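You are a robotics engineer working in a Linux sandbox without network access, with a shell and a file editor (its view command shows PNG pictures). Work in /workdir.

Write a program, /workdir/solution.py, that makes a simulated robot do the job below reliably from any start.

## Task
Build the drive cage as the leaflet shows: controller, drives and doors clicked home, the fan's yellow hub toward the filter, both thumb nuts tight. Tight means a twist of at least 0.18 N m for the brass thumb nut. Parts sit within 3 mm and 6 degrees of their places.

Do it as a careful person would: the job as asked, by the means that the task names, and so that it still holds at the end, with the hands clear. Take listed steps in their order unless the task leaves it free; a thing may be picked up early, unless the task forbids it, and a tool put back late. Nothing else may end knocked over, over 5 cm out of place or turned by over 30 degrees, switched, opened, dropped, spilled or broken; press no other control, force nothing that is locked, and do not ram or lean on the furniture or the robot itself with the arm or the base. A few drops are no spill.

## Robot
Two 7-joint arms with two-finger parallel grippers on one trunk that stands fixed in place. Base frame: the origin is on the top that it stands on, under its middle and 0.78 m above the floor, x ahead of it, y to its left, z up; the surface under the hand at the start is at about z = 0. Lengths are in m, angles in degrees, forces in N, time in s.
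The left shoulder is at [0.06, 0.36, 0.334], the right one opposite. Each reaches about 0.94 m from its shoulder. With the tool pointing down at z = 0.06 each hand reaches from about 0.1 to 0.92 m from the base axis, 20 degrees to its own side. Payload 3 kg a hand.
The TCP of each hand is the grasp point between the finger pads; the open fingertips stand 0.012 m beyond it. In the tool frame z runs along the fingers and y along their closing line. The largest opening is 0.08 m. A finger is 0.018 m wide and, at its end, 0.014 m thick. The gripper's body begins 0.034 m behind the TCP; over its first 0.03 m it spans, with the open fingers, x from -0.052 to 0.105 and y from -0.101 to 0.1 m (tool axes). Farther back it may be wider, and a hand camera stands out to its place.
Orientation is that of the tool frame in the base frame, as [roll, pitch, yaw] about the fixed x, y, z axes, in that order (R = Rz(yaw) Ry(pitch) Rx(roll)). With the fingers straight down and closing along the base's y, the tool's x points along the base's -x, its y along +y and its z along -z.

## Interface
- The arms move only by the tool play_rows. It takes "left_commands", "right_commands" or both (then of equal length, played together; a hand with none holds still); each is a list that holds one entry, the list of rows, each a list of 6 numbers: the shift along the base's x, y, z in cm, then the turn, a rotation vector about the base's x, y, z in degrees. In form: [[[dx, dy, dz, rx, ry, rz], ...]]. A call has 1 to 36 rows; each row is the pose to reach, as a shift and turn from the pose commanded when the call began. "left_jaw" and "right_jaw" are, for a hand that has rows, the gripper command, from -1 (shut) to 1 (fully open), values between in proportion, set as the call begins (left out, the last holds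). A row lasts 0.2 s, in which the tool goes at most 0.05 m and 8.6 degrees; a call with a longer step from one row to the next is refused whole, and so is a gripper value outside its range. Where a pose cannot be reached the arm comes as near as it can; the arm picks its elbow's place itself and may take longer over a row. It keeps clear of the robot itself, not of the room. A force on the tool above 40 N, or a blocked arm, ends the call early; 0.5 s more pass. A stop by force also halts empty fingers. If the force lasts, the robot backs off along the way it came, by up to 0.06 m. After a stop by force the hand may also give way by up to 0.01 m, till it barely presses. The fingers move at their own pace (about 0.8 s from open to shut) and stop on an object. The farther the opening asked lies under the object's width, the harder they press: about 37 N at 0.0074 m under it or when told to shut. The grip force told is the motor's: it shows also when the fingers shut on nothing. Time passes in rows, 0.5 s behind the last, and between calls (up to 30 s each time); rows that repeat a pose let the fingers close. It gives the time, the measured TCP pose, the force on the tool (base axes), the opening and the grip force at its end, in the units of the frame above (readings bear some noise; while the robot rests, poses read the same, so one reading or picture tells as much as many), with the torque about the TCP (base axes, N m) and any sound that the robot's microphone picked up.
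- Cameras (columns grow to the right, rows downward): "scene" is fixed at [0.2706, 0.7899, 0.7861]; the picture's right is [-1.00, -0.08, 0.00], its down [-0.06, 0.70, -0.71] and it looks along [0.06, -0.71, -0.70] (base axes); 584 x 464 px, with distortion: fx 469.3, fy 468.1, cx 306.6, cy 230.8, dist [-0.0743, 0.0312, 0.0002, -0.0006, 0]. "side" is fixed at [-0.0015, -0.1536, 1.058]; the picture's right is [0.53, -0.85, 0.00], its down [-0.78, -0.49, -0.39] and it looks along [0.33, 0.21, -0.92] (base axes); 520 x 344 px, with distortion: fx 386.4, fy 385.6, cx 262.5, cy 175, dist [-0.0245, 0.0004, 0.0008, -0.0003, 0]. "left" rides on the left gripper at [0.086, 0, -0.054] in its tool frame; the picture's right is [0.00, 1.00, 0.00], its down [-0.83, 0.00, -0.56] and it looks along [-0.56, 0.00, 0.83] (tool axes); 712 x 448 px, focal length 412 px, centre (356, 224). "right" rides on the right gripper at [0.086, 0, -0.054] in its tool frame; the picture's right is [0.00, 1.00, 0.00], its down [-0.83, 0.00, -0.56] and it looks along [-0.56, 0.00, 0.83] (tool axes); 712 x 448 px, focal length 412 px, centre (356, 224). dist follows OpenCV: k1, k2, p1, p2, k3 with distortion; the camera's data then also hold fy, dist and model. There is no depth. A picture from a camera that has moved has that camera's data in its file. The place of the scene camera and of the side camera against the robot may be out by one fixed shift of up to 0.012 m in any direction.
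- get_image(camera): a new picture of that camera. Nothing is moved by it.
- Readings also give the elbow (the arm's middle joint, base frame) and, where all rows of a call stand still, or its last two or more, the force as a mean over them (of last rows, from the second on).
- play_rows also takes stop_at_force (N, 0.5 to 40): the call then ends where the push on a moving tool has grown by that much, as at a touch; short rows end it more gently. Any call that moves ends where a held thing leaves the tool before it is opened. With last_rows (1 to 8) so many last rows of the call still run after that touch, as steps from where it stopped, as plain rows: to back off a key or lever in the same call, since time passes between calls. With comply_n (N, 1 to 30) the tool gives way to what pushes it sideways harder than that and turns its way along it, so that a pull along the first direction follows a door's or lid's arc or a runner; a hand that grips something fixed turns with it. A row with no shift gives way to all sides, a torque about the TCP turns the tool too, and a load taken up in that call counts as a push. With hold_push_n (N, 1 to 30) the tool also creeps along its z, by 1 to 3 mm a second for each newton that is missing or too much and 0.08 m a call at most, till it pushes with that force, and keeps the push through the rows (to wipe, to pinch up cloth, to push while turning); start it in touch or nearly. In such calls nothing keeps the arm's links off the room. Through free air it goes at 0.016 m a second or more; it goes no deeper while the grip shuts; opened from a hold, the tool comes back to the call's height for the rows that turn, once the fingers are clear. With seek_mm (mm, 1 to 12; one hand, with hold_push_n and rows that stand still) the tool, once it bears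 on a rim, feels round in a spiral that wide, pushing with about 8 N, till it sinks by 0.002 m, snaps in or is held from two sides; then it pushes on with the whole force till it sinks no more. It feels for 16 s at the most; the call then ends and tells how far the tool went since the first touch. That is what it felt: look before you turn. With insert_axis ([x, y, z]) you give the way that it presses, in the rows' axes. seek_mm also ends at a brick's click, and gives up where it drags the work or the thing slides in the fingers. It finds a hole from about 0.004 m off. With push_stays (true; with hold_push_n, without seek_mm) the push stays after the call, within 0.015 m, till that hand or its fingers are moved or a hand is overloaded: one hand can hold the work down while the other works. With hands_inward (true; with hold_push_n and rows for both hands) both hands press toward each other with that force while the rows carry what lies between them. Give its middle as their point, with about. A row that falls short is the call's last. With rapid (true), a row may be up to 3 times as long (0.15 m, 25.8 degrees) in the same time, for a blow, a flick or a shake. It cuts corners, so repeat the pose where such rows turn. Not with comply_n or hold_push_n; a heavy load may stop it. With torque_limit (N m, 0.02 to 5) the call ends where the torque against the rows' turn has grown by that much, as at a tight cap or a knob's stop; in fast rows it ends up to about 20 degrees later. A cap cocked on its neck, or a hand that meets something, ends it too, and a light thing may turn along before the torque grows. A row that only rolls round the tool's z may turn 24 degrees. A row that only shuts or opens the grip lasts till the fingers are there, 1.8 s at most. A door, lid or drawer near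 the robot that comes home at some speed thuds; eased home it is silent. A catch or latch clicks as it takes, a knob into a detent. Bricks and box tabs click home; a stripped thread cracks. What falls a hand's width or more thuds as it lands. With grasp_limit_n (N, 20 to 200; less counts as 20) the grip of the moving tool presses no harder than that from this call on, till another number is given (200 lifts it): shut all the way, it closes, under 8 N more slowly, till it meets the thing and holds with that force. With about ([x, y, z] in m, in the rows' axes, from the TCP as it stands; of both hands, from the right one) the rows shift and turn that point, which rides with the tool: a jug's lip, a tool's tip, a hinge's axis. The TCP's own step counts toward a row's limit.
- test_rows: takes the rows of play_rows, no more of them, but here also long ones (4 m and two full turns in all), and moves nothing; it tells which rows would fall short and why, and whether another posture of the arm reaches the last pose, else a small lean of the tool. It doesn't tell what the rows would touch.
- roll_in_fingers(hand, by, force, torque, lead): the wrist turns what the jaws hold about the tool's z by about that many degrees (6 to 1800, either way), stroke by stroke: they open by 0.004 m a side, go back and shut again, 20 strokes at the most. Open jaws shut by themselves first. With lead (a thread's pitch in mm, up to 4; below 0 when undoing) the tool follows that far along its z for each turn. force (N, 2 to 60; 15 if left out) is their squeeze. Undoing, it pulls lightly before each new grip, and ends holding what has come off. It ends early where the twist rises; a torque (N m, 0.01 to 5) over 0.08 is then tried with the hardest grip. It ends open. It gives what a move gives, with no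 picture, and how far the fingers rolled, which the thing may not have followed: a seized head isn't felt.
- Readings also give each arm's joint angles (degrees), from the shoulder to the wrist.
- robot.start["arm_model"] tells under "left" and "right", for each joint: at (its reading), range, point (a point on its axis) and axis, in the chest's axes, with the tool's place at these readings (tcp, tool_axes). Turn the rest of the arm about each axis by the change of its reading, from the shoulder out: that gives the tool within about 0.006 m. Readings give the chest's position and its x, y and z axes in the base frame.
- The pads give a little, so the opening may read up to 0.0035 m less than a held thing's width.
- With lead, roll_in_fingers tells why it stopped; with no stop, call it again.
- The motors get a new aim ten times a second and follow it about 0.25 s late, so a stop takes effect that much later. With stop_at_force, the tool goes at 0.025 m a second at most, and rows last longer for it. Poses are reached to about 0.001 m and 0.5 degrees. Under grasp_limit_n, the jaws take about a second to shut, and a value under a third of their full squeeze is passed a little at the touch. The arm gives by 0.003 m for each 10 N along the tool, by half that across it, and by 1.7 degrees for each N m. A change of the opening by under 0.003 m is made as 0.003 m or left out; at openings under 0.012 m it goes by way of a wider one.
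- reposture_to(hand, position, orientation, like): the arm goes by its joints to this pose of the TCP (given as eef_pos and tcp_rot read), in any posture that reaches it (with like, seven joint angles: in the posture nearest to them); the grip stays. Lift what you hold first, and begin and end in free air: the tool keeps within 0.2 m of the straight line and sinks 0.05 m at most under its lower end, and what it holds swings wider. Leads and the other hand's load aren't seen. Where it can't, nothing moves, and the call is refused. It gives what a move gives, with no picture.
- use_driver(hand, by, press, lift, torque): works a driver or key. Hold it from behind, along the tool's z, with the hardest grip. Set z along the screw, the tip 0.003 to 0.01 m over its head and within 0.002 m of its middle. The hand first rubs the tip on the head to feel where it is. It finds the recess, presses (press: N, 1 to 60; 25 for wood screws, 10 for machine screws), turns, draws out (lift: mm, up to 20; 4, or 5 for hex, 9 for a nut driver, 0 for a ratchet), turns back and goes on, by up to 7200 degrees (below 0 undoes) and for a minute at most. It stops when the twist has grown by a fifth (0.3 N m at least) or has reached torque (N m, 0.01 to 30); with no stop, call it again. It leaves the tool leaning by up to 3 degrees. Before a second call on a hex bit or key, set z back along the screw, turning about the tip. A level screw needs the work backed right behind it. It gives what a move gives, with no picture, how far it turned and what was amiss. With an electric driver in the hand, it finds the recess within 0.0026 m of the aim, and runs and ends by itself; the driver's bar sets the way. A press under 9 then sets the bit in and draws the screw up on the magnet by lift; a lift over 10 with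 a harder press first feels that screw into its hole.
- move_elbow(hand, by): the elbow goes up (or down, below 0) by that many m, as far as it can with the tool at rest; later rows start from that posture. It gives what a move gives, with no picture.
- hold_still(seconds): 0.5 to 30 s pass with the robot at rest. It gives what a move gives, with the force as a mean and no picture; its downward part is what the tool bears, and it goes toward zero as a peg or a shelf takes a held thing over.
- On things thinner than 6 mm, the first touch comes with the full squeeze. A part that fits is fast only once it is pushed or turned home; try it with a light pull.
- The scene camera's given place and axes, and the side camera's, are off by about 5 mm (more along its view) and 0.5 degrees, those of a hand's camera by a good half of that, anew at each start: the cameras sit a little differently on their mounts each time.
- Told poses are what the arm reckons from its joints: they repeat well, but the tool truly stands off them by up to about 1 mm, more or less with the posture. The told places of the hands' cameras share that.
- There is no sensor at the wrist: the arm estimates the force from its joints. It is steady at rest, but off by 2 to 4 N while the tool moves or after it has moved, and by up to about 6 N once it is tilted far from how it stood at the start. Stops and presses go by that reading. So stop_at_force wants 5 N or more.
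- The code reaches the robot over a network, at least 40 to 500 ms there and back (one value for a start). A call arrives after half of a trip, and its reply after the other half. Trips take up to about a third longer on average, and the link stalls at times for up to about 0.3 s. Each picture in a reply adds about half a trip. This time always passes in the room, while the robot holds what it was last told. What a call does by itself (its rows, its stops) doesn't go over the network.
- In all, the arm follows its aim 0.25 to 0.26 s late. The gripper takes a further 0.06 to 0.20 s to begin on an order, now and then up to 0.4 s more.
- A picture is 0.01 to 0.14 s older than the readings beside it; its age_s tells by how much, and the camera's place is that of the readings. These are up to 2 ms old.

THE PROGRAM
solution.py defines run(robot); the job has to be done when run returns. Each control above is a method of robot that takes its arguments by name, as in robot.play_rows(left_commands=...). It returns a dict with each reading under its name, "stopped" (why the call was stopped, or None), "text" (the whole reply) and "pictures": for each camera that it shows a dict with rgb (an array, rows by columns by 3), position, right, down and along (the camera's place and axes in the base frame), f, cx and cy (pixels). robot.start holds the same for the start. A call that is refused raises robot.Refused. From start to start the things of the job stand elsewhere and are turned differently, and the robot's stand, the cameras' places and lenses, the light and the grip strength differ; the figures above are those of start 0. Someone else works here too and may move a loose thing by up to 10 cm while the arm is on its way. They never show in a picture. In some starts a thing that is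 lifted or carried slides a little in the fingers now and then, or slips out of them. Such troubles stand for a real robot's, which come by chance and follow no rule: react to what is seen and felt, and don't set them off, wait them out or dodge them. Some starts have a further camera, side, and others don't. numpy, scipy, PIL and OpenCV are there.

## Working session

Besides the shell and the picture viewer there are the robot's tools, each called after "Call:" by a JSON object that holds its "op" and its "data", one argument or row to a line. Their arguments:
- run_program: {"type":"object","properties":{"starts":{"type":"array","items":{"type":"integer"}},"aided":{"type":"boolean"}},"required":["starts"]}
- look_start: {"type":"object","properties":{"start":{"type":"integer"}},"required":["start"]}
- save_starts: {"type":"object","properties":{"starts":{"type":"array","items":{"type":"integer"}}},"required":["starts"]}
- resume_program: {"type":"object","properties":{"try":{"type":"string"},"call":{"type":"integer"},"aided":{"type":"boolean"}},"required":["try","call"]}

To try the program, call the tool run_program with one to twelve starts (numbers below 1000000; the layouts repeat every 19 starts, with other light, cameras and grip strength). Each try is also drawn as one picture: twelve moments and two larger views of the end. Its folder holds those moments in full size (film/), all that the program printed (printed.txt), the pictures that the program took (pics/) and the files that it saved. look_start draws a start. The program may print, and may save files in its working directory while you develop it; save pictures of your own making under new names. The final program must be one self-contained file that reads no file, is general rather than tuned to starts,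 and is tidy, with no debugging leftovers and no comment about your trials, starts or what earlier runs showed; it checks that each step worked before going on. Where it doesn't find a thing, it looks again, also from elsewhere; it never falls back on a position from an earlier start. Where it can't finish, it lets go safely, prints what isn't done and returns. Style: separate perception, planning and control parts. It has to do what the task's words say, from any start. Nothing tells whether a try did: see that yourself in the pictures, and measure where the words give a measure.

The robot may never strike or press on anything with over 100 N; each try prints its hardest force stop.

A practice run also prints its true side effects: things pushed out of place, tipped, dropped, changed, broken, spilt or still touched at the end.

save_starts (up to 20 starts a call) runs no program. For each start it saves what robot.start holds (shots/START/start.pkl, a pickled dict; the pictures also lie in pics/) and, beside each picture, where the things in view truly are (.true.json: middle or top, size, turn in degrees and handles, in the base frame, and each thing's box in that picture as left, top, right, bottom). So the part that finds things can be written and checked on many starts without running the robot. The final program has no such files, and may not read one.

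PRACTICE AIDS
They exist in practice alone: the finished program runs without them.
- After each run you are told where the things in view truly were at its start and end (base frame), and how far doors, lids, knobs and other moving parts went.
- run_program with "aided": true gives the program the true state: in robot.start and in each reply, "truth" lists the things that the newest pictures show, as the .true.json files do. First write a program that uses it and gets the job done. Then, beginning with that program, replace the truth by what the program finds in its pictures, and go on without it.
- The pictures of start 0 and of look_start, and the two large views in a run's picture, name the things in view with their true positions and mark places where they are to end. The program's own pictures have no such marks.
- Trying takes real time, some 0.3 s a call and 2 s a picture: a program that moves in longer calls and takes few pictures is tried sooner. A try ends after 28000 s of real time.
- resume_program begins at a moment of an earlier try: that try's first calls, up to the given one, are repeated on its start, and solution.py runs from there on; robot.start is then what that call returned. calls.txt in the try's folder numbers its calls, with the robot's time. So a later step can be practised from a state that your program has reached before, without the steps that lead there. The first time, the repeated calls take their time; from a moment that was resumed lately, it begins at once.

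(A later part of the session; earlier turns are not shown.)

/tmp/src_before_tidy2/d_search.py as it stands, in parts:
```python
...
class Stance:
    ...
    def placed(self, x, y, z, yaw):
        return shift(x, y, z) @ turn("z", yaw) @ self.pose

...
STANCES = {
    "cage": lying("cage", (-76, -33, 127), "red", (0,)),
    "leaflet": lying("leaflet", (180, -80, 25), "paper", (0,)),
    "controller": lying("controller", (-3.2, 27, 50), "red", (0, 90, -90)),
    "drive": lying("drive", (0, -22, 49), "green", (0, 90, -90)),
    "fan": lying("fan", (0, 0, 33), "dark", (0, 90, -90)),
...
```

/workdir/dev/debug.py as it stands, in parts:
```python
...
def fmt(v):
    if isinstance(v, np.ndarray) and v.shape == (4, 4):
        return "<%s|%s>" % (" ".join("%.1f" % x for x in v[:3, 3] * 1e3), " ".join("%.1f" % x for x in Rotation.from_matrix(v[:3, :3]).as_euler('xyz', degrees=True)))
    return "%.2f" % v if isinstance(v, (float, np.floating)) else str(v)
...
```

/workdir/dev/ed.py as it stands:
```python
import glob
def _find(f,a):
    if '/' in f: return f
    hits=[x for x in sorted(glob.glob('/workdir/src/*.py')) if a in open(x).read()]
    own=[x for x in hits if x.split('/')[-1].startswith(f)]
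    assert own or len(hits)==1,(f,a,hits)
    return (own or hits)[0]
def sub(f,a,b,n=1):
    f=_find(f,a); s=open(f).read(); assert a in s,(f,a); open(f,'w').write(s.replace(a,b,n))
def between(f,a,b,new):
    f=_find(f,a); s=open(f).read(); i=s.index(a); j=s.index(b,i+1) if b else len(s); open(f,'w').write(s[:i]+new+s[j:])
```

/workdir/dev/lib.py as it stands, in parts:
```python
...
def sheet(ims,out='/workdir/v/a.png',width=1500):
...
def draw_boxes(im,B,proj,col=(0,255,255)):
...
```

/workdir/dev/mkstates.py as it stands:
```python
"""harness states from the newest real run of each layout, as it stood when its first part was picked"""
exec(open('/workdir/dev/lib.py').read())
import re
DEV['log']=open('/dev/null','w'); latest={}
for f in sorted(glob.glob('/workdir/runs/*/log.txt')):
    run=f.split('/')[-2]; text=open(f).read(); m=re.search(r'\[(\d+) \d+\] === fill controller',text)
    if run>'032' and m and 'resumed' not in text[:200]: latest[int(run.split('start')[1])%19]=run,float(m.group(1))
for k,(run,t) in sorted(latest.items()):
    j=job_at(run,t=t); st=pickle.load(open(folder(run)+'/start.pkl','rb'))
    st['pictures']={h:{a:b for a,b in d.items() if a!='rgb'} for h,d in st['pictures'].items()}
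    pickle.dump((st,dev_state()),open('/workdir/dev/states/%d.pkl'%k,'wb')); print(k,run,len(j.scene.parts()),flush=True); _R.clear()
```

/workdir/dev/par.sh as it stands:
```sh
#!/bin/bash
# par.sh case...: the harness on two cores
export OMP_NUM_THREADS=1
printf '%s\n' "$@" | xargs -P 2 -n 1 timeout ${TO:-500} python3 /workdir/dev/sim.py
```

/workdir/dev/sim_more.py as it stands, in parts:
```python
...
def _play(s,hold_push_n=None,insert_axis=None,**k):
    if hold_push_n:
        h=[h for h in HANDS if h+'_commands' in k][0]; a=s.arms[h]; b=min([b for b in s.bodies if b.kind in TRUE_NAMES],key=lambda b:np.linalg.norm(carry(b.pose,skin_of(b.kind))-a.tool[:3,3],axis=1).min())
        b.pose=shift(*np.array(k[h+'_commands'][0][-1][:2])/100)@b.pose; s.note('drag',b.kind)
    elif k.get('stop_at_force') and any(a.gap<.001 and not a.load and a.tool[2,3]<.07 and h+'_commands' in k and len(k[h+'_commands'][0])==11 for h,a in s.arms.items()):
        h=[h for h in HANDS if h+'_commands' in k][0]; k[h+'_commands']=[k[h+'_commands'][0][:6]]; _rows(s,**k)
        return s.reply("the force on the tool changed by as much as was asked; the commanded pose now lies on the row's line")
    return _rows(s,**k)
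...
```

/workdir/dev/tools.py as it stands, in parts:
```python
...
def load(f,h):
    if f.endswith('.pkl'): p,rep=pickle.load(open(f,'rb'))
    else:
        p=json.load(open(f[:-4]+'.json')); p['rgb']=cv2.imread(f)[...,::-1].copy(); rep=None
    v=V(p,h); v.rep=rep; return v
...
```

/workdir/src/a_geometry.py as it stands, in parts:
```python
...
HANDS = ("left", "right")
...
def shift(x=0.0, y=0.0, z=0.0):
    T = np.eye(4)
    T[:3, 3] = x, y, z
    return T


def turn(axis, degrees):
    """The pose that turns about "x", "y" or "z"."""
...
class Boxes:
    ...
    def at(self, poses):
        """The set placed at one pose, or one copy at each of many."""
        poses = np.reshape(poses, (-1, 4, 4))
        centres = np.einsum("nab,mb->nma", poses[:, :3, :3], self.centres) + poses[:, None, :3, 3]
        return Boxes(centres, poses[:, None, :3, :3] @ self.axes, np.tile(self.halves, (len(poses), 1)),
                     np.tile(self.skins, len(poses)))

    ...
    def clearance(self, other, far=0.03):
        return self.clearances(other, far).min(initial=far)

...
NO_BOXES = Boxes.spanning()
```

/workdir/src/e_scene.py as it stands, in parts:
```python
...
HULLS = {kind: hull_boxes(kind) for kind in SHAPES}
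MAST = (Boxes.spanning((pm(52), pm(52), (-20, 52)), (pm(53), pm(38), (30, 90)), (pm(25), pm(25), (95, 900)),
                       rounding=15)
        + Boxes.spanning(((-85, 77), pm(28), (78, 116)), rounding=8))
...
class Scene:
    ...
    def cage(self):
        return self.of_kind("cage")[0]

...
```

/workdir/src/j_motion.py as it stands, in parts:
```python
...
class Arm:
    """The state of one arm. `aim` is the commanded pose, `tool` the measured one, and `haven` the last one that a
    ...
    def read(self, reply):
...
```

```bash
cd /workdir; sed -n 1,140p dev/debug.py; cat > /tmp/lay.py <<'E'
exec(open('/workdir/dev/lib.py').read())
for k in range(19):
    start,state=pickle.load(open('/workdir/dev/states/%d.pkl'%k,'rb'))
    T=state['things']; cage=T[0][1]
    s='%2d cage %d %d '%(k,*(cage[:2,3]*1e3))
    for t in T[1:]:
        if t[0] in('door','nut','leaflet','drive rest','fan rest','bar rest'):
            others=sum((HULLS[o[0]].at(o[1]) for o in T if o is not t),NO_BOXES)
            s+='%s(%d,%d%s)'%(t[0][0]+t[0][-1],*((t[1]-cage)[:2,3]*1e3),'|%d'%(HULLS[t[0]].at(t[1]).clearance(others,far=.2)*1e3) if t[0] in('door','nut') else '')
    print(s)
E
python3 /tmp/lay.py
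```

```text
import pickle, time, os, glob, traceback
import warnings; warnings.filterwarnings("ignore", message="Gimbal")
np.set_printoptions(precision=2, suppress=True, linewidth=170)
DEV = dict(t=0.0, truth=[], log=open('log.txt', 'w'), rec=open('record.pkl', 'wb'), n=0, t0=time.time())
TRUE_NAMES = {'controller': 'controller board', 'drive': 'slim drive', 'fan': 'cage fan', 'filter': 'dust filter', 'door': 'bay door', 'bar': 'lock bar', 'nut': 'brass thumb nut'}
def fmt(v):
    if isinstance(v, np.ndarray) and v.shape == (4, 4):
        return "<%s|%s>" % (" ".join("%.1f" % x for x in v[:3, 3] * 1e3), " ".join("%.1f" % x for x in Rotation.from_matrix(v[:3, :3]).as_euler('xyz', degrees=True)))
    return "%.2f" % v if isinstance(v, (float, np.floating)) else str(v)
def log(*a):
    print("[%.0f %.0f]" % (DEV['t'], time.time() - DEV['t0']), *map(fmt, a), file=DEV['log'], flush=True)
def dev_state():
    j = DEV['job']; th = j.scene.things
    def g(x): return None if x is None else dict(x.__dict__)
    return dict(t=DEV['t'], things=[(t.kind, t.pose, t.merit, None if t.place is None else j.places.index(t.place), {k: v for k, v in t.__dict__.items() if isinstance(v, (bool, int, float)) and k != 'merit'}) for t in th],
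                extent=j.scene.extent, clutter=j.scene.clutter, surveyed=j.scene.surveyed, mounts=j.vision.mounts, greys=j.vision.greys, done=j.done, clicks=j.motion.clicks,
                job={k: v for k, v in j.__dict__.items() if isinstance(v, (bool, int, float, dict)) }, lost=[(t.kind, t.pose) for t in j.scene.lost],
                arms=[dict(aim=a.aim, tool=a.tool, q=a.q, gap=a.gap, mount=a.mount, load=th.index(a.load) if a.load in th else None, grasp=g(a.grasp)) for a in j.arms])
def dev_restore(j, s, readings=False):
    j.scene.things = []
    for kind, pose, merit, place, more in s['things']:
        t = Thing(kind, pose, merit); t.place = None if place is None else j.places[place]; t.__dict__.update({k: v for k, v in more.items() if k != "set_down"}); j.scene.things.append(t)
    j.scene.extent, j.scene.surveyed, j.vision.mounts, j.vision.greys, j.done, j.motion.clicks = s['extent'], s['surveyed'], s['mounts'], s['greys'], s['done'], s['clicks']
    j.scene.clutter = s.get('clutter', np.zeros((0, 3))); j.__dict__.update(s['job']); j.scene.lost = [Thing(*t) for t in s.get('lost', [])]
    for a, d in zip(j.arms, s['arms']):
        a.aim, a.mount = d['aim'], d['mount']
        if readings: a.tool, a.q, a.gap = d['tool'], d['q'], d['gap']
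        if d['load'] is not None:
            a.load = j.scene.things[d['load']]; a.grasp = Grasp(None, 0, 0); a.grasp.__dict__.update(d['grasp'])
def dev_records(folder):
    out = []
    with open(folder + '/record.pkl', 'rb') as f:
        while True:
            try: out.append(pickle.load(f))
            except (EOFError, pickle.UnpicklingError): return out
def log_before():
    pickle.dump(('state', dev_state()), DEV['rec']); DEV['rec'].flush()
def log_reply(control, reply):
    DEV['t'] = reply['t']; DEV['reply'] = reply
    head = reply['text'][:reply['text'].index('t: ')].strip()
    extra = {k: v for k, v in reply.items() if k not in DEV['keys'] and k != 'truth' and 'joints allow' not in k and 'mean force' not in k and 'stopped in' not in k and 'stops so far' not in k and 'stopped (' not in k}
    if head or extra or reply['stopped']:
        log('   !', control, (head or reply['stopped'] or '').replace("; the commanded pose now lies on the row's line, as far along as the tool got", ' (line)').replace('the force on the tool changed by as much as was asked', 'FORCE'), extra or '', *[a.force for a in DEV['job'].arms])
def log_picture(reply, picture):
    data = reply['pictures'][picture.hand]; DEV['truth'] = reply.get('truth', []); DEV['n'] += 1
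    small = {k: v for k, v in data.items() if k != 'rgb'}; small['png'] = cv2.imencode('.png', np.asarray(data['rgb'], np.uint8))[1]
    picture.n = DEV['n']; log('    pic', DEV['n'], picture.hand)
    pickle.dump(('picture', DEV['n'], small, picture.hand, picture.tool, picture.gap, picture.robot, DEV['truth'], dev_state()), DEV['rec']); DEV['rec'].flush()
    DEV.setdefault('seen', []).append(DEV['truth'])
def nearest_truth(thing, truth):
    c = [t for t in truth if t['name'] == TRUE_NAMES.get(thing.kind)]
    if not c: return ''
    t = min(c, key=lambda t: np.linalg.norm(np.array(t['centre']) - thing.pose[:3, 3]))
    return "err %s yaw %s tilt %s" % (np.round((thing.pose[:3, 3] - t['centre']) * 1e3, 1), t['yaw'], t['tilt'])
def log_truth(thing):
    if DEV['truth']: log('      truth', thing.kind, nearest_truth(thing, DEV['truth']))

def log_scene(s):
    truth = [t for ts in DEV.get('seen', []) for t in ts]
    for t in s.scene.things: log('   ', t.kind, t.merit, t.pose, nearest_truth(t, truth))
def log_begin(job, robot):
    DEV['job'] = job; DEV['keys'] = set(robot.start) | {'arm_model'}; DEV['t'] = robot.start['t']
    if robot.start['t'] > 0.01:
        states = [r[1] for r in dev_records('/workdir/runs/' + open('/workdir/dev/resume.txt').read().strip()) if r[0] == 'state']
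        s = min(states, key=lambda s: abs(s['t'] - robot.start['t'])); log('resumed at', s['t'], robot.start['t'])
        dev_restore(job, s)
real_run = run
def run(robot):
    if robot.start['t'] > 0.01:
        first = pickle.load(open('/workdir/runs/' + open('/workdir/dev/resume.txt').read().strip() + '/start.pkl', 'rb'))
        robot.start['arm_model'] = first['arm_model']; robot.start['pictures'] = first['pictures']
    pickle.dump({k: v for k, v in robot.start.items()}, open('start.pkl', 'wb'))
    try: real_run(robot)
    except SystemExit: log_before()
    except Exception: log(traceback.format_exc()); print(traceback.format_exc()[-900:])
    print('real time %.0f s, robot %.0f s, %d pictures' % (time.time() - DEV['t0'], DEV['t'], DEV['n']))
 0 cage 339 130 lt(354,-62)dr(126,-63|34)dr(-110,3|24)dr(172,40|46)dr(-107,-436|28)nt(-160,-85|42)nt(192,-289|38)dt(27,259)ft(-57,-302)bt(103,-255)
 1 cage 290 180 lt(358,95)dr(127,52|37)dr(275,-188|33)dr(-102,-113|35)dr(-101,-268|23)nt(178,-52|67)nt(-154,-414|81)dt(24,319)ft(-9,-280)bt(100,-284)
 2 cage 340 29 lt(367,-82)dr(160,-102|66)dr(-107,-39|14)dr(14,-450|24)dr(-147,-275|32)nt(188,-285|38)nt(-8,-143|6)dt(-90,288)ft(-25,-279)bt(98,-327)
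 3 cage 289 -19 lt(364,70)dr(-116,-229|11)dr(-225,-69|25)dr(-152,-45|25)dr(191,-260|11)nt(-62,-416|44)nt(195,-207|26)dt(105,250)ft(-14,-249)bt(100,-284)
 4 cage 289 30 lt(312,-106)dr(118,-140|30)dr(-132,-170|30)dr(-127,-13|37)dr(138,-67|35)nt(-91,-97|24)nt(79,-349|0)dt(93,267)ft(-10,-305)bt(122,-311)
 5 cage 339 129 lt(388,-15)dr(210,-304|56)dr(228,-146|31)dr(-152,-230|0)dr(-155,-365|2)nt(171,43|35)nt(120,-8|35)dt(0,294)ft(-118,-243)bt(86,-315)
 6 cage 340 -69 lt(358,-20)dr(-136,-364|21)dr(-54,-452|34)dr(-97,-131|5)dr(2,-153|6)nt(253,-293|57)nt(-120,-12|54)dt(-83,295)ft(-24,-279)bt(124,-255)
 7 cage 339 30 lt(327,80)dr(-137,-327|60)dr(-119,0|29)dr(-35,-426|18)dr(162,8|44)nt(175,-186|26)nt(99,-99|23)dt(-90,283)ft(-12,-277)bt(95,-257)
 8 cage 340 29 lt(350,59)dr(166,-114|24)dr(136,-370|0)dr(-146,-95|72)dr(51,-460|44)nt(97,-10|31)nt(123,-286|-6)dt(87,302)ft(35,-274)bt(171,-280)
 9 cage 240 79 lt(315,-2)dr(-105,-177|23)dr(148,19|40)dr(193,-304|12)dr(-108,-103|19)nt(157,-108|41)nt(223,-255|29)dt(109,252)ft(-12,-292)bt(100,-284)
10 cage 340 29 lt(335,135)dr(176,-78|22)dr(-146,-293|42)dr(192,-229|36)dr(107,-37|29)nt(278,-299|52)nt(259,-217|36)dt(55,286)ft(-13,-297)bt(99,-277)
11 cage 340 130 lt(324,136)dr(206,-167|28)dr(112,32|20)dr(-232,-224|6)dr(168,-400|58)nt(-68,-452|74)nt(137,-158|28)dt(-68,255)ft(-154,-256)bt(41,-278)
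12 cage 289 130 lt(324,-15)dr(-111,-273|15)dr(17,-191|-3)dr(173,-251|12)dr(97,-55|24)nt(236,-335|66)nt(77,-462|41)dt(19,272)ft(-24,-280)bt(100,-285)
13 cage 339 129 lt(382,-51)dr(-8,-169|21)dr(-111,-135|23)dr(54,-394|1)dr(87,-30|18)nt(230,-117|40)nt(217,-219|54)dt(27,295)ft(-106,-311)bt(109,-237)
14 cage 290 30 lt(348,84)dr(177,-12|47)dr(194,-188|24)dr(-243,-186|42)dr(220,-276|41)nt(177,-136|24)nt(100,-28|34)dt(-15,267)ft(-112,-157)bt(39,-323)
15 cage 340 80 lt(370,80)dr(201,-43|30)dr(172,-102|30)dr(-110,-239|24)dr(-136,36|65)nt(197,-303|44)nt(201,-172|41)dt(-76,275)ft(-21,-316)bt(100,-284)
16 cage 339 30 lt(371,25)dr(117,-89|19)dr(-144,-166|27)dr(-92,-29|14)dr(-66,-453|5)nt(94,-346|0)nt(-142,-109|27)dt(-99,301)ft(-11,-299)bt(114,-251)
17 cage 340 29 lt(341,-25)dr(132,-126|35)dr(-121,28|29)dr(-65,-242|-4)dr(127,52|54)nt(-89,-153|30)nt(179,-192|32)dt(-99,276)ft(-41,-299)bt(91,-313)
18 cage 340 29 lt(309,112)dr(-182,-81|92)dr(211,-273|30)dr(125,34|54)dr(187,-180|35)nt(94,-135|15)nt(-37,-464|41)dt(43,248)ft(-78,-298)bt(100,-284)
```

```bash
cd /workdir; python3 dev/mkstates.py > /dev/null; cat > dev/mklay.py <<'E'
"""synthetic layouts for the harness, mixed from the real ones: states/100.pkl ..."""
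exec(open('/workdir/dev/lib.py').read())
S=[pickle.load(open('/workdir/dev/states/%d.pkl'%k,'rb')) for k in range(19)]
def rel(k,kinds):
    T=S[k][1]['things']; c=T[0][1][:2,3]; return [(t[0],shift(*-c)@t[1],*t[2:]) for t in T if t[0] in kinds]
spots=np.array([t[1][:2,3] for k in range(19) for t in rel(k,('door','nut'))])
for n in range(100,160):
    r=np.random.default_rng(n); start,state=copy.deepcopy(S[r.integers(19)]); cage=state['things'][0]; c=cage[1][:2,3]
    arms=[Arm(h,start) for h in HANDS]; room=MAST+arms[0].body.base+arms[1].body.base+HULLS['cage'].at(cage[1]); things=[cage]
    for kinds in (('leaflet',),('controller','drive','filter','drive rest'),('fan','fan rest'),('bar','bar rest')):
        for _ in range(2000):
            g=rel(r.integers(19),kinds); m=g[-1][1][:2,3]
            D=shift(*(c+m+r.normal(size=2)*.02))@turn('z',r.normal()*(3 if kinds[0]=='leaflet' else 8))@shift(*-m)
            g=[(t[0],D@t[1],*t[2:]) for t in g]; B=sum((HULLS[t[0]].at(t[1]) for t in g),NO_BOXES)
            if B.clearance(room,far=.1)>.018 and len(g)>=len(kinds): break
        things+=g; room=room+B
    for kind in ('door',)*4+('nut',)*2:
        for _ in range(2000):
            xy=c+spots[r.integers(len(spots))]+r.normal(size=2)*.03; st=STANCES[kind][r.integers(2) if kind=='door' else 0]; P=st.placed(*xy,0,r.uniform(0,360))
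            if xy[0]>.05 and HULLS[kind].at(P).clearance(room,far=.1)>(.004 if r.random()<.2 else .02): break
        things.append((kind,P,.9,None,{})); room=room+HULLS[kind].at(P)
    state['things']=things; state['clutter']=np.zeros((0,3))
    pickle.dump((start,state),open('/workdir/dev/states/%d.pkl'%n,'wb'))
E
OMP_NUM_THREADS=1 python3 dev/mklay.py; ls dev/states | wc -l; (TO=700 V=2 dev/par.sh $(seq 100 123) > /tmp/syn1.txt 2>&1 &) ; sleep 420; cat /tmp/syn1.txt
```

```text
79
100:0 OK | cpu 57 robot 1092 calls 445 pics 154 picks 21 drops 0 {'door: the right arm fell short': 1}
      SHORT right <271.6 7.9 204.2|-180.0 15.0 90.1> [ -19.1     7.31   81.08  140.34  -17.76   56.74 -194.04]
      SHORT right <271.6 7.9 233.5|-180.0 15.0 90.1> [ -19.1     7.31   81.08  138.94  -17.76   62.55 -194.04]
101:0 OK | cpu 78 robot 1081 calls 447 pics 154 picks 21 drops 0 {}
      COLLISION rows right hand nut -3.42 <361.9 230.0 160.4|180.0 -0.0 -135.0>
      COLLISION rows left hand nut -3.42 <362.0 30.0 160.4|180.0 0.0 135.0>
102:0 OK | cpu 38 robot 1068 calls 439 pics 154 picks 21 drops 0 {}
      COLLISION rows right hand nut -3.44 <362.1 129.8 160.2|180.0 0.0 -45.0>
      COLLISION rows left hand nut -5.97 <362.0 -70.1 160.3|180.0 0.0 -45.0>
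104:0 OK | cpu 36 robot 1029 calls 420 pics 150 picks 20 drops 0 {}
      COLLISION rows right hand nut -5.97 <361.3 29.7 160.2|180.0 -0.0 -135.0>
103:0 OK | cpu 59 robot 1077 calls 447 pics 156 picks 22 drops 0 {}
      COLLISION rows right hand nut -3.42 <361.5 130.4 160.4|-180.0 0.0 45.0>
      COLLISION rows right hand nut -5.37 <361.7 -69.6 160.4|180.0 0.0 -90.0>
105:0 OK | cpu 40 robot 1042 calls 427 pics 152 picks 20 drops 0 {}
      COLLISION rows right hand nut -3.42 <361.9 230.0 160.4|180.0 -0.0 -135.0>
      COLLISION rows left hand nut -5.60 <362.0 30.0 160.4|-180.0 0.0 -116.7>
106:0 OK | cpu 72 robot 1082 calls 441 pics 153 picks 21 drops 0 {}
      COLLISION rows left hand nut -5.97 <361.5 130.4 160.4|-180.0 0.0 135.0>
108:0 OK | cpu 58 robot 1051 calls 413 pics 150 picks 19 drops 0 {}
      COLLISION rows right hand nut -3.45 <361.9 230.3 160.4|-180.0 0.0 45.0>
      COLLISION rows right hand nut -5.34 <362.3 30.4 160.4|180.0 -0.0 180.0>
107:0 FAILED at 10: the door doesn't go into its place | cpu 142 robot 623 calls 348 pics 137 picks 14 drops 0 {'door: no hand can take it as it lies': 14}
109:0 OK | cpu 50 robot 1070 calls 449 pics 156 picks 22 drops 0 {}
      COLLISION rows right hand nut -3.42 <361.5 130.4 160.4|180.0 -0.0 -135.0>
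      COLLISION rows right hand nut -3.45 <361.7 -69.6 160.4|-180.0 0.0 -45.0>
110:0 OK | cpu 49 robot 1051 calls 436 pics 154 picks 21 drops 0 {}
      COLLISION rows right hand nut -5.97 <362.5 29.9 160.5|180.0 -0.0 -135.0>
112:0 OK | cpu 30 robot 1040 calls 428 pics 152 picks 20 drops 0 {}
      COLLISION rows right hand nut -5.97 <311.7 80.2 160.3|180.0 -0.0 -135.0>
      COLLISION rows left hand nut -3.42 <312.0 -119.8 160.3|-180.0 0.0 45.0>
111:0 OK | cpu 86 robot 1051 calls 432 pics 152 picks 20 drops 0 {}
      COLLISION rows right hand nut -3.46 <262.2 179.5 160.2|180.0 0.0 -45.0>
      COLLISION rows left hand nut -3.43 <262.5 -20.5 160.3|-180.0 0.0 45.0>
```

```bash
cd /workdir; sleep 330; grep -v "hand nut" /tmp/syn1.txt | tail -n +16; cat > /tmp/show.py <<'E'
exec(open('/workdir/dev/lib.py').read())
ims=[]
for n in sys.argv[1:]:
    start,state=pickle.load(open('/workdir/dev/states/%s.pkl'%n,'rb')); arms=[Arm(h,start) for h in HANDS]
    im=np.full((520,740,3),90,np.uint8); proj=lambda X:(np.c_[(.7-X[:,1])*520,(.85-X[:,0])*520],np.ones(len(X),bool))
    draw_boxes(im,MAST+arms[0].body.base+arms[1].body.base,proj,(255,255,255))
    for t in state['things']: draw_boxes(im,HULLS[t[0]].at(t[1]),proj,(255,120,0) if t[0]=='door' else (0,255,255))
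    cv2.putText(im,n,(4,14),0,.5,(0,255,255)); ims.append(im)
    print(n,[fmt(t[1]) for t in state['things'] if t[0]=='door'])
sheet(ims)
E
python3 /tmp/show.py 107; tail -20 /tmp/sim_107_0.log | cut -c1-150
```

```text
114:0 OK | cpu 48 robot 1044 calls 428 pics 152 picks 20 drops 0 {}
113:0 OK | cpu 59 robot 1068 calls 435 pics 154 picks 21 drops 0 {}
115:0 OK | cpu 63 robot 1068 calls 439 pics 154 picks 21 drops 0 {}
116:0 OK | cpu 83 robot 1080 calls 446 pics 153 picks 21 drops 0 {'nut: there is no free way for the left arm': 2}
117:0 OK | cpu 46 robot 1043 calls 424 pics 152 picks 20 drops 0 {}
118:0 OK | cpu 191 robot 1093 calls 464 pics 158 picks 23 drops 0 {}
107 ['<203.0 1.4 11.0|-158.5 90.0 0.0>', '<262.5 -446.9 11.0|53.7 -90.0 0.0>', '<466.9 -110.7 11.0|-136.4 -90.0 0.0>', '<437.5 79.4 11.0|166.7 90.0 0.0>']
[582 104] === fill door 22.00
[588 112]  swing left 0.00
[590 112]  swing left 0.00
[590 112] TROUBLE no hand can take it as it lies
[590 112] === fill door 22.00
[596 120]  swing left 0.00
[599 120]  swing left 0.00
[599 120] TROUBLE no hand can take it as it lies
[599 120] === fill door 22.00
[604 128]  swing left 0.00
[607 128]  swing left 0.00
[607 128] TROUBLE no hand can take it as it lies
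[607 128] === fill door 22.00
[612 136]  swing left 0.00
[615 136]  swing left 0.00
[615 136] TROUBLE no hand can take it as it lies
[615 136] === fill door 22.00
[620 144]  swing left 0.00
[623 144]  swing left 0.00
[623 144] TROUBLE no hand can take it as it lies
```

View /workdir/v/a.png

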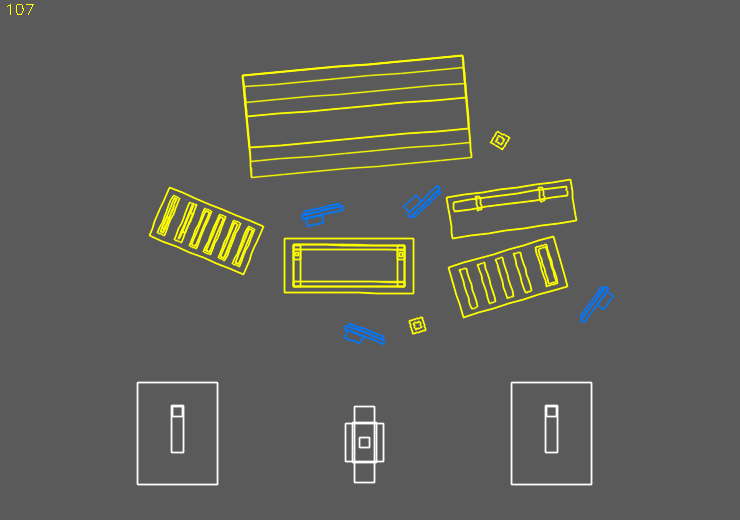

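```bash
cd /workdir; sleep 120; grep -v "hand nut" /tmp/syn1.txt | tail -n +22; pgrep -f sim.py | wc -l; python3 - <<'E'
exec(open('/workdir/dev/ed.py').read())
s=open('/workdir/dev/mklay.py').read()
s=s.replace("and len(g)>=len(kinds): break","and len(g)>=len(kinds) and (kinds[0]!='leaflet' or g[0][1][0,3]-c[0]>.303): break").replace("range(100,160)","range(124,200)")
open('/workdir/dev/mklay.py','w').write(s)
E
OMP_NUM_THREADS=1 python3 dev/mklay.py
```

```text
119:0 FAILED at 10: the door doesn't go into its place | cpu 198 robot 1043 calls 521 pics 163 picks 14 drops 0 {'door: no hand can take it as it lies': 14}
120:0 OK | cpu 82 robot 1123 calls 476 pics 160 picks 24 drops 0 {}
121:0 OK | cpu 71 robot 1060 calls 435 pics 154 picks 21 drops 0 {}
122:0 OK | cpu 39 robot 985 calls 394 pics 148 picks 18 drops 0 {}
3
```

```bash
cd /workdir; python3 /tmp/show.py 119 118; grep -v swing /tmp/sim_119_0.log | tail -50 | head -30| cut -c1-150; python3 - <<'E'
import pickle
for n in (119,118,107):
    T=pickle.load(open('/workdir/dev/states/%d.pkl'%n,'rb'))[1]['things']; print(n,(T[1][1]-T[0][1])[:2,3])
E
```

```text
119 ['<531.8 -56.6 11.0|-9.9 -90.0 0.0>', '<166.0 -39.5 11.0|-141.4 -90.0 0.0>', '<484.0 113.0 11.0|172.3 90.0 0.0>', '<78.0 16.7 11.0|169.8 -90.0 0.0>']
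118 ['<536.3 -10.8 11.0|-171.5 90.0 0.0>', '<216.5 26.3 11.0|3.9 -90.0 0.0>', '<225.1 -325.1 11.0|51.9 -90.0 0.0>', '<153.6 -203.7 11.0|173.9 -90.0 0.0>']
[562 40] found door 1.00 <78.0 16.7 11.0|169.8 -90.0 0.0>
[572 46] TROUBLE no hand can take it as it lies
[572 46] === fill door 22.00
[574 51] drag door right <79.8 53.8 37.1|180.0 -45.0 -150.0> <124.8 53.8 37.1|180.0 -45.0 -150.0>
[601 52] found door 1.00 <78.0 16.7 11.0|169.8 -90.0 0.0>
[611 58] TROUBLE no hand can take it as it lies
[611 58] === fill door 22.00
[613 63] drag door right <79.8 53.8 37.1|180.0 -45.0 -150.0> <124.8 53.8 37.1|180.0 -45.0 -150.0>
[641 63] found door 1.00 <78.0 16.7 11.0|169.8 -90.0 0.0>
[650 69] TROUBLE no hand can take it as it lies
[650 69] === fill door 22.00
[653 74] drag door right <79.8 53.8 37.1|180.0 -45.0 -150.0> <124.8 53.8 37.1|180.0 -45.0 -150.0>
[680 75] found door 1.00 <78.0 16.7 11.0|169.8 -90.0 0.0>
[689 80] TROUBLE no hand can take it as it lies
[689 80] === fill door 22.00
[692 87] drag door right <79.8 53.8 37.1|180.0 -45.0 -150.0> <124.8 53.8 37.1|180.0 -45.0 -150.0>
[719 88] found door 1.00 <78.0 16.7 11.0|169.8 -90.0 0.0>
[729 95] TROUBLE no hand can take it as it lies
[729 95] === fill door 22.00
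[731 102] drag door right <79.8 53.8 37.1|180.0 -45.0 -150.0> <124.8 53.8 37.1|180.0 -45.0 -150.0>
[758 103] found door 1.00 <78.0 16.7 11.0|169.8 -90.0 0.0>
[768 110] TROUBLE no hand can take it as it lies
[768 110] === fill door 22.00
[770 116] drag door right <79.8 53.8 37.1|180.0 -45.0 -150.0> <124.8 53.8 37.1|180.0 -45.0 -150.0>
[798 117] found door 1.00 <78.0 16.7 11.0|169.8 -90.0 0.0>
[807 124] TROUBLE no hand can take it as it lies
[807 124] === fill door 22.00
[810 130] drag door right <79.8 53.8 37.1|180.0 -45.0 -150.0> <124.8 53.8 37.1|180.0 -45.0 -150.0>
[837 131] found door 1.00 <78.0 16.7 11.0|169.8 -90.0 0.0>
[846 136] TROUBLE no hand can take it as it lies
119 [0.3460399  0.09426871]
118 [ 0.35012415 -0.02348106]
107 [ 0.2856319  -0.01597444]
```

View /workdir/v/a.png

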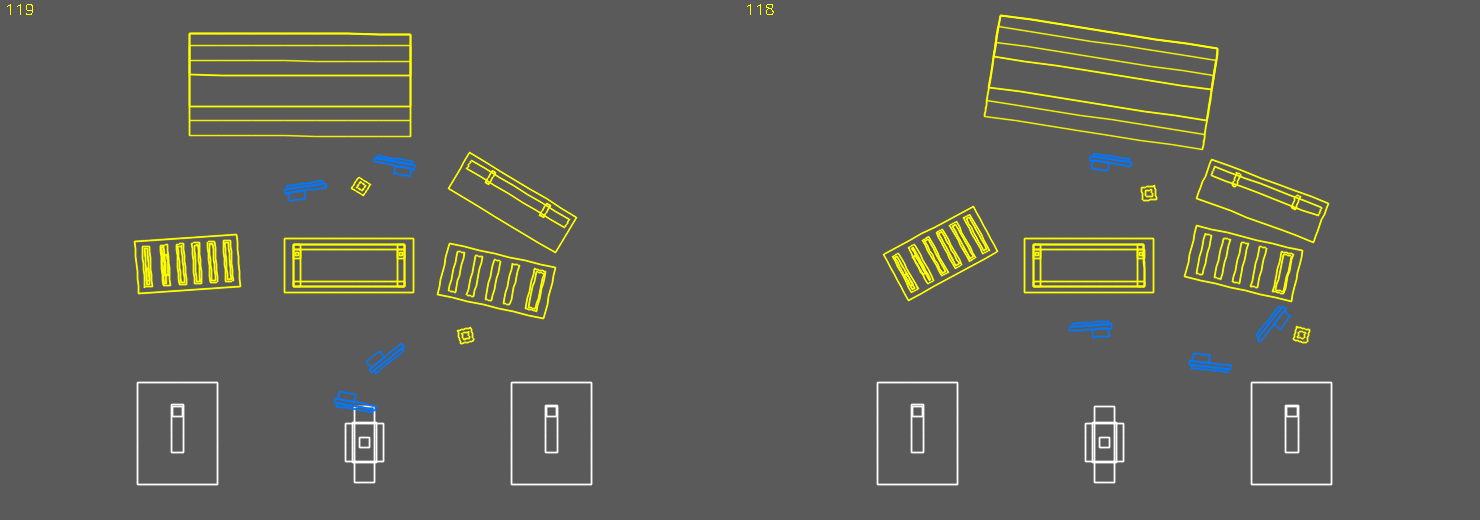

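```bash
cd /workdir; sed -i "s/len(k\[h+'_commands'\]\[0\])==11/len(k[h+'_commands'][0]) in (11,12) and abs(k[h+'_commands'][0][-1][2]+2)<.01/" dev/sim_more.py; pkill -f sim.py; sleep 1; (TO=800 V=6 dev/par.sh 119 $(seq 124 163) > /tmp/syn2.txt 2>&1 &) ; sleep 575; grep -v "hand nut" /tmp/syn2.txt
```

```text
119:0 OK | cpu 49 robot 1068 calls 436 pics 154 picks 19 drops 0 {'door: no hand can take it as it lies': 1}
      drag door
124:0 OK | cpu 82 robot 1079 calls 451 pics 156 picks 22 drops 0 {}
126:0 OK | cpu 52 robot 1027 calls 423 pics 150 picks 20 drops 0 {}
125:0 OK | cpu 86 robot 1125 calls 475 pics 158 picks 23 drops 0 {}
128:0 OK | cpu 107 robot 1128 calls 469 pics 158 picks 23 drops 0 {}
127:0 FAILED at 10: the door doesn't go into its place | cpu 164 robot 764 calls 369 pics 139 picks 15 drops 0 {'door: no hand can take it as it lies': 14}
129:0 OK | cpu 64 robot 1098 calls 454 pics 156 picks 22 drops 0 {}
130:0 OK | cpu 63 robot 1045 calls 426 pics 152 picks 20 drops 0 {}
131:0 OK | cpu 94 robot 1108 calls 466 pics 158 picks 23 drops 0 {}
132:0 OK | cpu 102 robot 1073 calls 442 pics 154 picks 21 drops 0 {}
133:0 OK | cpu 110 robot 1126 calls 465 pics 157 picks 23 drops 0 {}
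```

```bash
sleep 570
```

```text
(no output)
```

```bash
sleep 400; grep -v "hand nut" /tmp/syn2.txt | grep -v "OK.*{}$"; grep -c OK /tmp/syn2.txt; pgrep -f sim.py | wc -l
```

```text
119:0 OK | cpu 49 robot 1068 calls 436 pics 154 picks 19 drops 0 {'door: no hand can take it as it lies': 1}
      drag door
127:0 FAILED at 10: the door doesn't go into its place | cpu 164 robot 764 calls 369 pics 139 picks 15 drops 0 {'door: no hand can take it as it lies': 14}
136:0 OK | cpu 178 robot 1133 calls 469 pics 160 picks 22 drops 0 {'door: no hand can take it as it lies': 1}
      drag door
135:0 FAILED at 10: the door doesn't go into its place | cpu 252 robot 636 calls 367 pics 113 picks 16 drops 0 {'door: there is no free way for the left arm': 9, 'door: there is no free way for the right arm': 5}
      COLLISION rows left load cage -1.82 <448.0 87.7 20.0|-180.0 20.0 -34.7>
      COLLISION rows left load cage -1.82 <448.0 87.7 25.0|-180.0 20.0 -34.7>
      COLLISION rows right links other -2.93 <271.6 230.2 178.6|180.0 -15.0 -90.0>
      COLLISION rows right links other -8.67 <271.6 230.2 164.9|180.0 -15.0 -90.0>
      COLLISION rows right links other -10.39 <271.6 230.2 160.6|180.0 -15.0 -90.0>
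      COLLISION rows right links other -13.56 <271.6 230.2 152.1|180.0 -15.0 -90.0>
      COLLISION rows right links other -9.81 <271.6 230.2 162.1|180.0 -15.0 -90.0>
      COLLISION rows right links other -2.93 <271.6 230.2 178.6|180.0 -15.0 -90.0>
      COLLISION rows right links other -8.67 <271.6 230.2 164.9|180.0 -15.0 -90.0>
      COLLISION rows right links other -10.39 <271.6 230.2 160.6|180.0 -15.0 -90.0>
      COLLISION rows right links other -13.56 <271.6 230.2 152.1|180.0 -15.0 -90.0>
      COLLISION rows right links other -9.81 <271.6 230.2 162.1|180.0 -15.0 -90.0>
      COLLISION rows right links other -2.39 <271.6 206.2 160.6|180.0 -15.0 -90.0>
35
5
```

```bash
cd /workdir; python3 /tmp/show.py 127 135; grep -v swing /tmp/sim_127_0.log | grep -n "pick\|set down\|drag" | tail -5 | cut -c1-150;  grep -v "held\|miss\|lowered\|grip\|pressed" /tmp/sim_135_0.log | sed -n '/fill door/,$p' | head -70 | cut -c1-150; python3 - <<'E'
import pickle
for n in (127,135):
    T=pickle.load(open('/workdir/dev/states/%d.pkl'%n,'rb'))[1]['things']; print(n,T[0][1][:2,3],(T[1][1]-T[0][1])[:2,3])
E
```

```text
127 ['<375.1 24.5 11.0|-58.1 90.0 0.0>', '<99.5 -87.3 11.0|80.6 90.0 0.0>', '<499.2 -94.8 11.0|97.6 90.0 0.0>', '<148.1 42.6 11.0|29.6 90.0 0.0>']
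135 ['<67.2 -131.9 11.0|-69.3 90.0 0.0>', '<397.7 52.4 11.0|134.6 90.0 0.0>', '<567.9 -113.5 11.0|-87.6 90.0 0.0>', '<89.5 77.7 11.0|-27.9 90.0 0.0>']
92:[473 51] pick door left <99.5 -87.3 11.0|80.6 90.0 0.0> hold <-17.0 -29.7 -2.6|-112.6 20.3 -140.1> 0.04
94:[492 53] set down <570.0 -250.0 11.0|-60.0 90.0 0.0>
95:[502 55] pick door left <570.0 -250.0 11.0|-60.0 90.0 0.0> hold <-5.0 -18.0 13.0|180.0 -70.0 0.0> 0.04
98:[517 55] set down <570.0 -160.0 13.9|0.0 35.0 30.0>
99:[525 56] pick door right <570.0 -160.0 13.9|0.0 35.0 30.0> hold <0.0 -18.0 15.0|180.0 15.0 180.0> 0.04
[305 13] === fill door -50.00
[305 25] pick door left <397.7 52.4 11.0|134.6 90.0 0.0> hold <-3.0 5.1 -0.1|-90.0 0.0 -90.0> 0.04
[308 26]  swing left 0.00
[318 27] set down <390.0 140.0 11.0|60.0 90.0 0.0>
[320 27]  swing left 0.00
[326 28] pick door right <390.0 140.0 11.0|60.0 90.0 0.0> hold <-5.0 -18.0 13.0|180.0 -70.0 0.0> 0.04
[330 28]  swing left 0.00
[332 28]  swing right 0.00
[342 29] set down <600.0 -250.0 13.9|-0.0 35.0 -60.0>
[344 29]  swing right 0.00
[346 29]  swing right 0.00
[352 29] pick door right <600.0 -250.0 13.9|-0.0 35.0 -60.0> hold <0.0 -18.0 15.0|180.0 -15.0 0.0> 0.04
[356 29]  swing right 0.00
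[368 29]  swing right 0.00
[373 29]  swing left 0.00
[373 29]  observer <298.4 289.5 325.1|-180.0 20.7 70.1>
[394 30] === fill door -26.00
[394 39] pick door right <567.9 -113.5 11.0|-87.6 90.0 0.0> hold <-3.0 5.1 -0.1|90.0 5.0 90.0> 0.04
[397 39]  swing right 0.00
[407 39] set down <600.0 -190.0 11.0|-90.0 90.0 0.0>
[414 41] pick door left <600.0 -190.0 11.0|-90.0 90.0 0.0> hold <-4.0 -18.0 12.0|180.0 -80.0 0.0> 0.04
[417 41]  swing right 0.00
[420 41]  swing left 0.00
[421 41]  swing left 0.00
[433 42] set down <630.0 -130.0 13.9|0.0 35.0 0.0>
[436 42]  swing left 0.00
[442 43] pick door right <630.0 -130.0 13.9|0.0 35.0 0.0> hold <0.0 -18.0 15.0|180.0 15.0 180.0> 0.04
[445 43]  swing left 0.00
[447 43]  swing left 0.00
[450 43]  swing right 0.00
[464 43]  swing right 0.00
[465 43]  swing right 0.01
[468 43]  swing left 0.00
[468 43]  observer <298.4 265.5 325.1|-180.0 20.7 70.1>
[489 44] === fill door -2.00
[489 64] pick door left <67.2 -131.9 11.0|-69.3 90.0 0.0> hold <-9.0 0.0 -0.1|90.0 -0.0 136.0> 0.04
[497 65]  swing right 0.00
[502 65]  swing left 0.00
[511 65] set down <600.0 -130.0 11.0|60.0 90.0 0.0>
[515 65]  swing left 0.00
[521 67] pick door right <600.0 -130.0 11.0|60.0 90.0 0.0> hold <-4.0 -18.0 12.0|180.0 -80.0 0.0> 0.04
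[524 67]  swing left 0.00
[526 67]  swing left 0.00
[530 67]  swing right 0.00
[540 68] set down <600.0 -190.0 13.9|0.0 35.0 90.0>
[545 68]  swing right 0.00
[551 68] pick door right <600.0 -190.0 13.9|0.0 35.0 90.0> hold <0.0 -18.0 15.0|180.0 15.0 180.0> 0.04
[555 68]  swing right 0.00
[569 68]  swing right 0.00
[570 68]  swing right 0.01
[573 68]  swing left 0.00
[573 68]  observer <298.4 241.5 325.1|180.0 20.7 70.1>
[583 69]  swing right 0.03
[594 69] === fill door 22.00
[594 81] pick door left <89.5 77.7 11.0|-27.9 90.0 0.0> hold <-9.0 5.1 -0.1|-94.2 11.3 -110.4> 0.05
[595 82] TROUBLE there is no free way for the left arm
[595 82] === fill door 22.00
[598 95] pick door left <89.5 77.7 11.0|-27.9 90.0 0.0> hold <-9.0 5.1 -0.1|-92.8 4.1 -124.1> 0.04
[599 96] TROUBLE there is no free way for the left arm
[599 96] === fill door 22.00
[601 110] pick door left <89.5 77.7 11.0|-27.9 90.0 0.0> hold <-9.0 21.2 -7.7|-91.7 4.7 -110.1> 0.03
[602 110] TROUBLE there is no free way for the left arm
[602 110] === fill door 22.00
[604 124] pick door right <89.5 77.7 11.0|-27.9 90.0 0.0> hold <-9.0 21.2 -7.7|-90.0 -0.0 -124.0> 0.03
[605 124] TROUBLE there is no free way for the right arm
[605 124] === fill door 22.00
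[607 138] pick door right <89.5 77.7 11.0|-27.9 90.0 0.0> hold <-9.0 29.7 -7.7|-87.2 -4.1 -124.1> 0.03
[608 139] TROUBLE there is no free way for the right arm
[608 139] === fill door 22.00
[610 152] pick door left <89.5 77.7 11.0|-27.9 90.0 0.0> hold <-9.0 5.1 -0.1|-92.8 4.1 -124.1> 0.04
127 [0.24036307 0.07932269] [0.32435437 0.10513996]
135 [0.24036307 0.07932269] [0.34445541 0.13240039]
```

View /workdir/v/a.png

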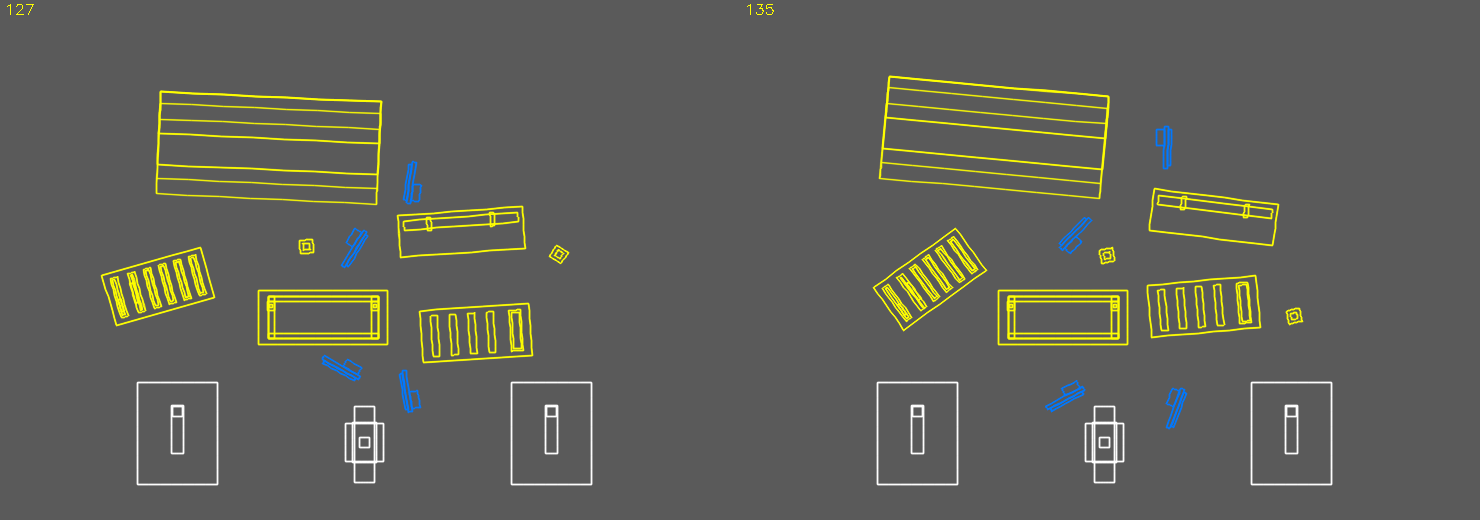

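```bash
cd /workdir; grep -v "hand nut" /tmp/syn2.txt | grep -B1 "^      " | grep -v "^--" | cut -c1-130; tail -4 /tmp/syn2.txt | cut -c1-200; grep -c OK /tmp/syn2.txt; grep FAILED /tmp/syn2.txt | cut -c1-60
```

```text
119:0 OK | cpu 49 robot 1068 calls 436 pics 154 picks 19 drops 0 {'door: no hand can take it as it lies': 1}
      drag door
136:0 OK | cpu 178 robot 1133 calls 469 pics 160 picks 22 drops 0 {'door: no hand can take it as it lies': 1}
      drag door
144:0 OK | cpu 42 robot 1018 calls 413 pics 150 picks 19 drops 0 {}
      COLLISION rows left load cage -1.82 <448.0 87.7 20.0|-180.0 20.0 -34.7>
      COLLISION rows left load cage -1.82 <448.0 87.7 25.0|-180.0 20.0 -34.7>
147:0 OK | cpu 46 robot 1078 calls 430 pics 152 picks 20 drops 0 {}
      COLLISION rows right links other -2.93 <271.6 230.2 178.6|180.0 -15.0 -90.0>
      COLLISION rows right links other -8.67 <271.6 230.2 164.9|180.0 -15.0 -90.0>
      COLLISION rows right links other -10.39 <271.6 230.2 160.6|180.0 -15.0 -90.0>
      COLLISION rows right links other -13.56 <271.6 230.2 152.1|180.0 -15.0 -90.0>
      COLLISION rows right links other -9.81 <271.6 230.2 162.1|180.0 -15.0 -90.0>
148:0 OK | cpu 45 robot 1074 calls 419 pics 150 picks 19 drops 0 {}
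      COLLISION rows right links other -2.93 <271.6 230.2 178.6|180.0 -15.0 -90.0>
      COLLISION rows right links other -8.67 <271.6 230.2 164.9|180.0 -15.0 -90.0>
      COLLISION rows right links other -10.39 <271.6 230.2 160.6|180.0 -15.0 -90.0>
      COLLISION rows right links other -13.56 <271.6 230.2 152.1|180.0 -15.0 -90.0>
      COLLISION rows right links other -9.81 <271.6 230.2 162.1|180.0 -15.0 -90.0>
      COLLISION rows right links other -2.39 <271.6 206.2 160.6|180.0 -15.0 -90.0>
160:0 OK | cpu 63 robot 1129 calls 459 pics 154 picks 21 drops 0 {}
      COLLISION rows right links other -1.46 <271.6 206.2 160.6|180.0 -15.0 -90.0>
      COLLISION rows right links other -3.73 <271.6 206.2 152.1|180.0 -15.0 -90.0>
      COLLISION rows left hand nut -3.43 <311.9 80.2 160.2|-180.0 -0.0 135.0>
161:0 OK | cpu 51 robot 1052 calls 436 pics 154 picks 21 drops 0 {}
      COLLISION rows right hand nut -3.42 <362.0 130.4 160.2|180.0 -0.0 -135.0>
      COLLISION rows left hand nut -4.59 <362.2 -69.6 160.2|-180.0 -0.0 -112.4>
37
127:0 FAILED at 10: the door doesn't go into its place | cpu
135:0 FAILED at 10: the door doesn't go into its place | cpu
```

```bash
cd /workdir; grep -B14 -A3 -m1 "links other" /tmp/sim_147_0.log | cut -c1-150; sed -n 262,292p src/i_planner.py
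```

```text
[315 18]  swing right 0.00
[322 18]  grip 31.20 32.00 [0. 0. 0.]
[325 18]  held 0.90 99 <-0.0 0.3 0.0|0.0 0.0 0.0>
[325 19] set down <540.0 -205.0 13.9|0.0 35.0 -30.0>
[328 19]  swing left 0.00
[331 19]  swing right 0.00
[337 19] pick door right <540.0 -205.0 13.9|0.0 35.0 -30.0> hold <0.0 -18.0 15.0|180.0 -15.0 0.0> 0.04
[342 19]  swing right 0.00
[348 19]  grip 31.20 32.00 [0. 0. 0.]
[353 19]  swing left 0.00
[357 19]  swing right 0.00
[363 20]  swing left 0.00
[363 20]  observer <367.9 443.9 365.4|-180.0 20.8 70.0>
[363 20]  held 0.90 99 <-0.0 0.3 0.0|-0.0 0.0 -0.0>
[364 20]   ## COLLISION rows right links other -2.93 <271.6 230.2 178.6|180.0 -15.0 -90.0>
[366 20]  held 0.90 99 <0.0 0.0 0.0|0.0 0.0 0.0>
[366 20]  miss 0.00 <0.0 -0.0 -0.0|0.0 0.0 -0.0>
[366 20]   ## COLLISION rows right links other -8.67 <271.6 230.2 164.9|180.0 -15.0 -90.0>
        rises = np.arange(place.drop, (NUT_START if place.kind == "nut" else 0) - 1e-6, -MM)
        hands = hand_boxes(grasp.released()).at([shift(z=z) @ seated @ grasp.hold for z in rises])
        free = hands.clearances(self.room([arm.load]), far=0.004).reshape(len(rises), -1).min(1)
        count = np.cumprod(free > 1.5 * HAND_MARGIN).sum()
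        return rises[count - 1] if count else None

    def placing(self, arm, kind, grasp, place, symmetries=None):
        """The way that brings a held part over its place and as far down as the hand can go."""
        if grasp.rough or kind == "nut" and lean_of(grasp.hold) > 9:
            return None
        room, hand = self.room([arm.load]), hand_boxes(grasp.released())
        gear, best = hand + HULLS[kind].at(inverse(grasp.hold)), None
        for symmetry in symmetries or place.symmetries:
            seated = self.scene.cage.pose @ place.pose @ symmetry
            rise = self.lowest_rise(arm, grasp, place, seated)
            if rise is not None:
                lowest, hover = (shift(z=z) @ seated @ grasp.hold for z in (rise, place.entry + HOVER))
                entry = raised(hover, gear)
                way = self.solve(Way(arm, [entry, hover, lowest], gear, [(hand.at(trace(entry, hover)), room)]), room)
                if way and (best is None or way.cost < best.cost):
                    way.symmetry, best = symmetry, way
        return best

    def handiest(self, ways, last):
        """Of some ways the one that is easiest, with the arm that was used last if that will do."""
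        room = self.room()
        return min(filter(None, (self.solve(way, room) for way in ways)), default=None,
                   key=lambda way: way.cost + (way.arm is not last) + gap_between(way.arm.aim, way.poses[0])[1] / 100)

    def pressing(self, thing, rise, last):
        """The way of shut fingertips onto a part that stands over its seat: above it, touching it, and home."""
```

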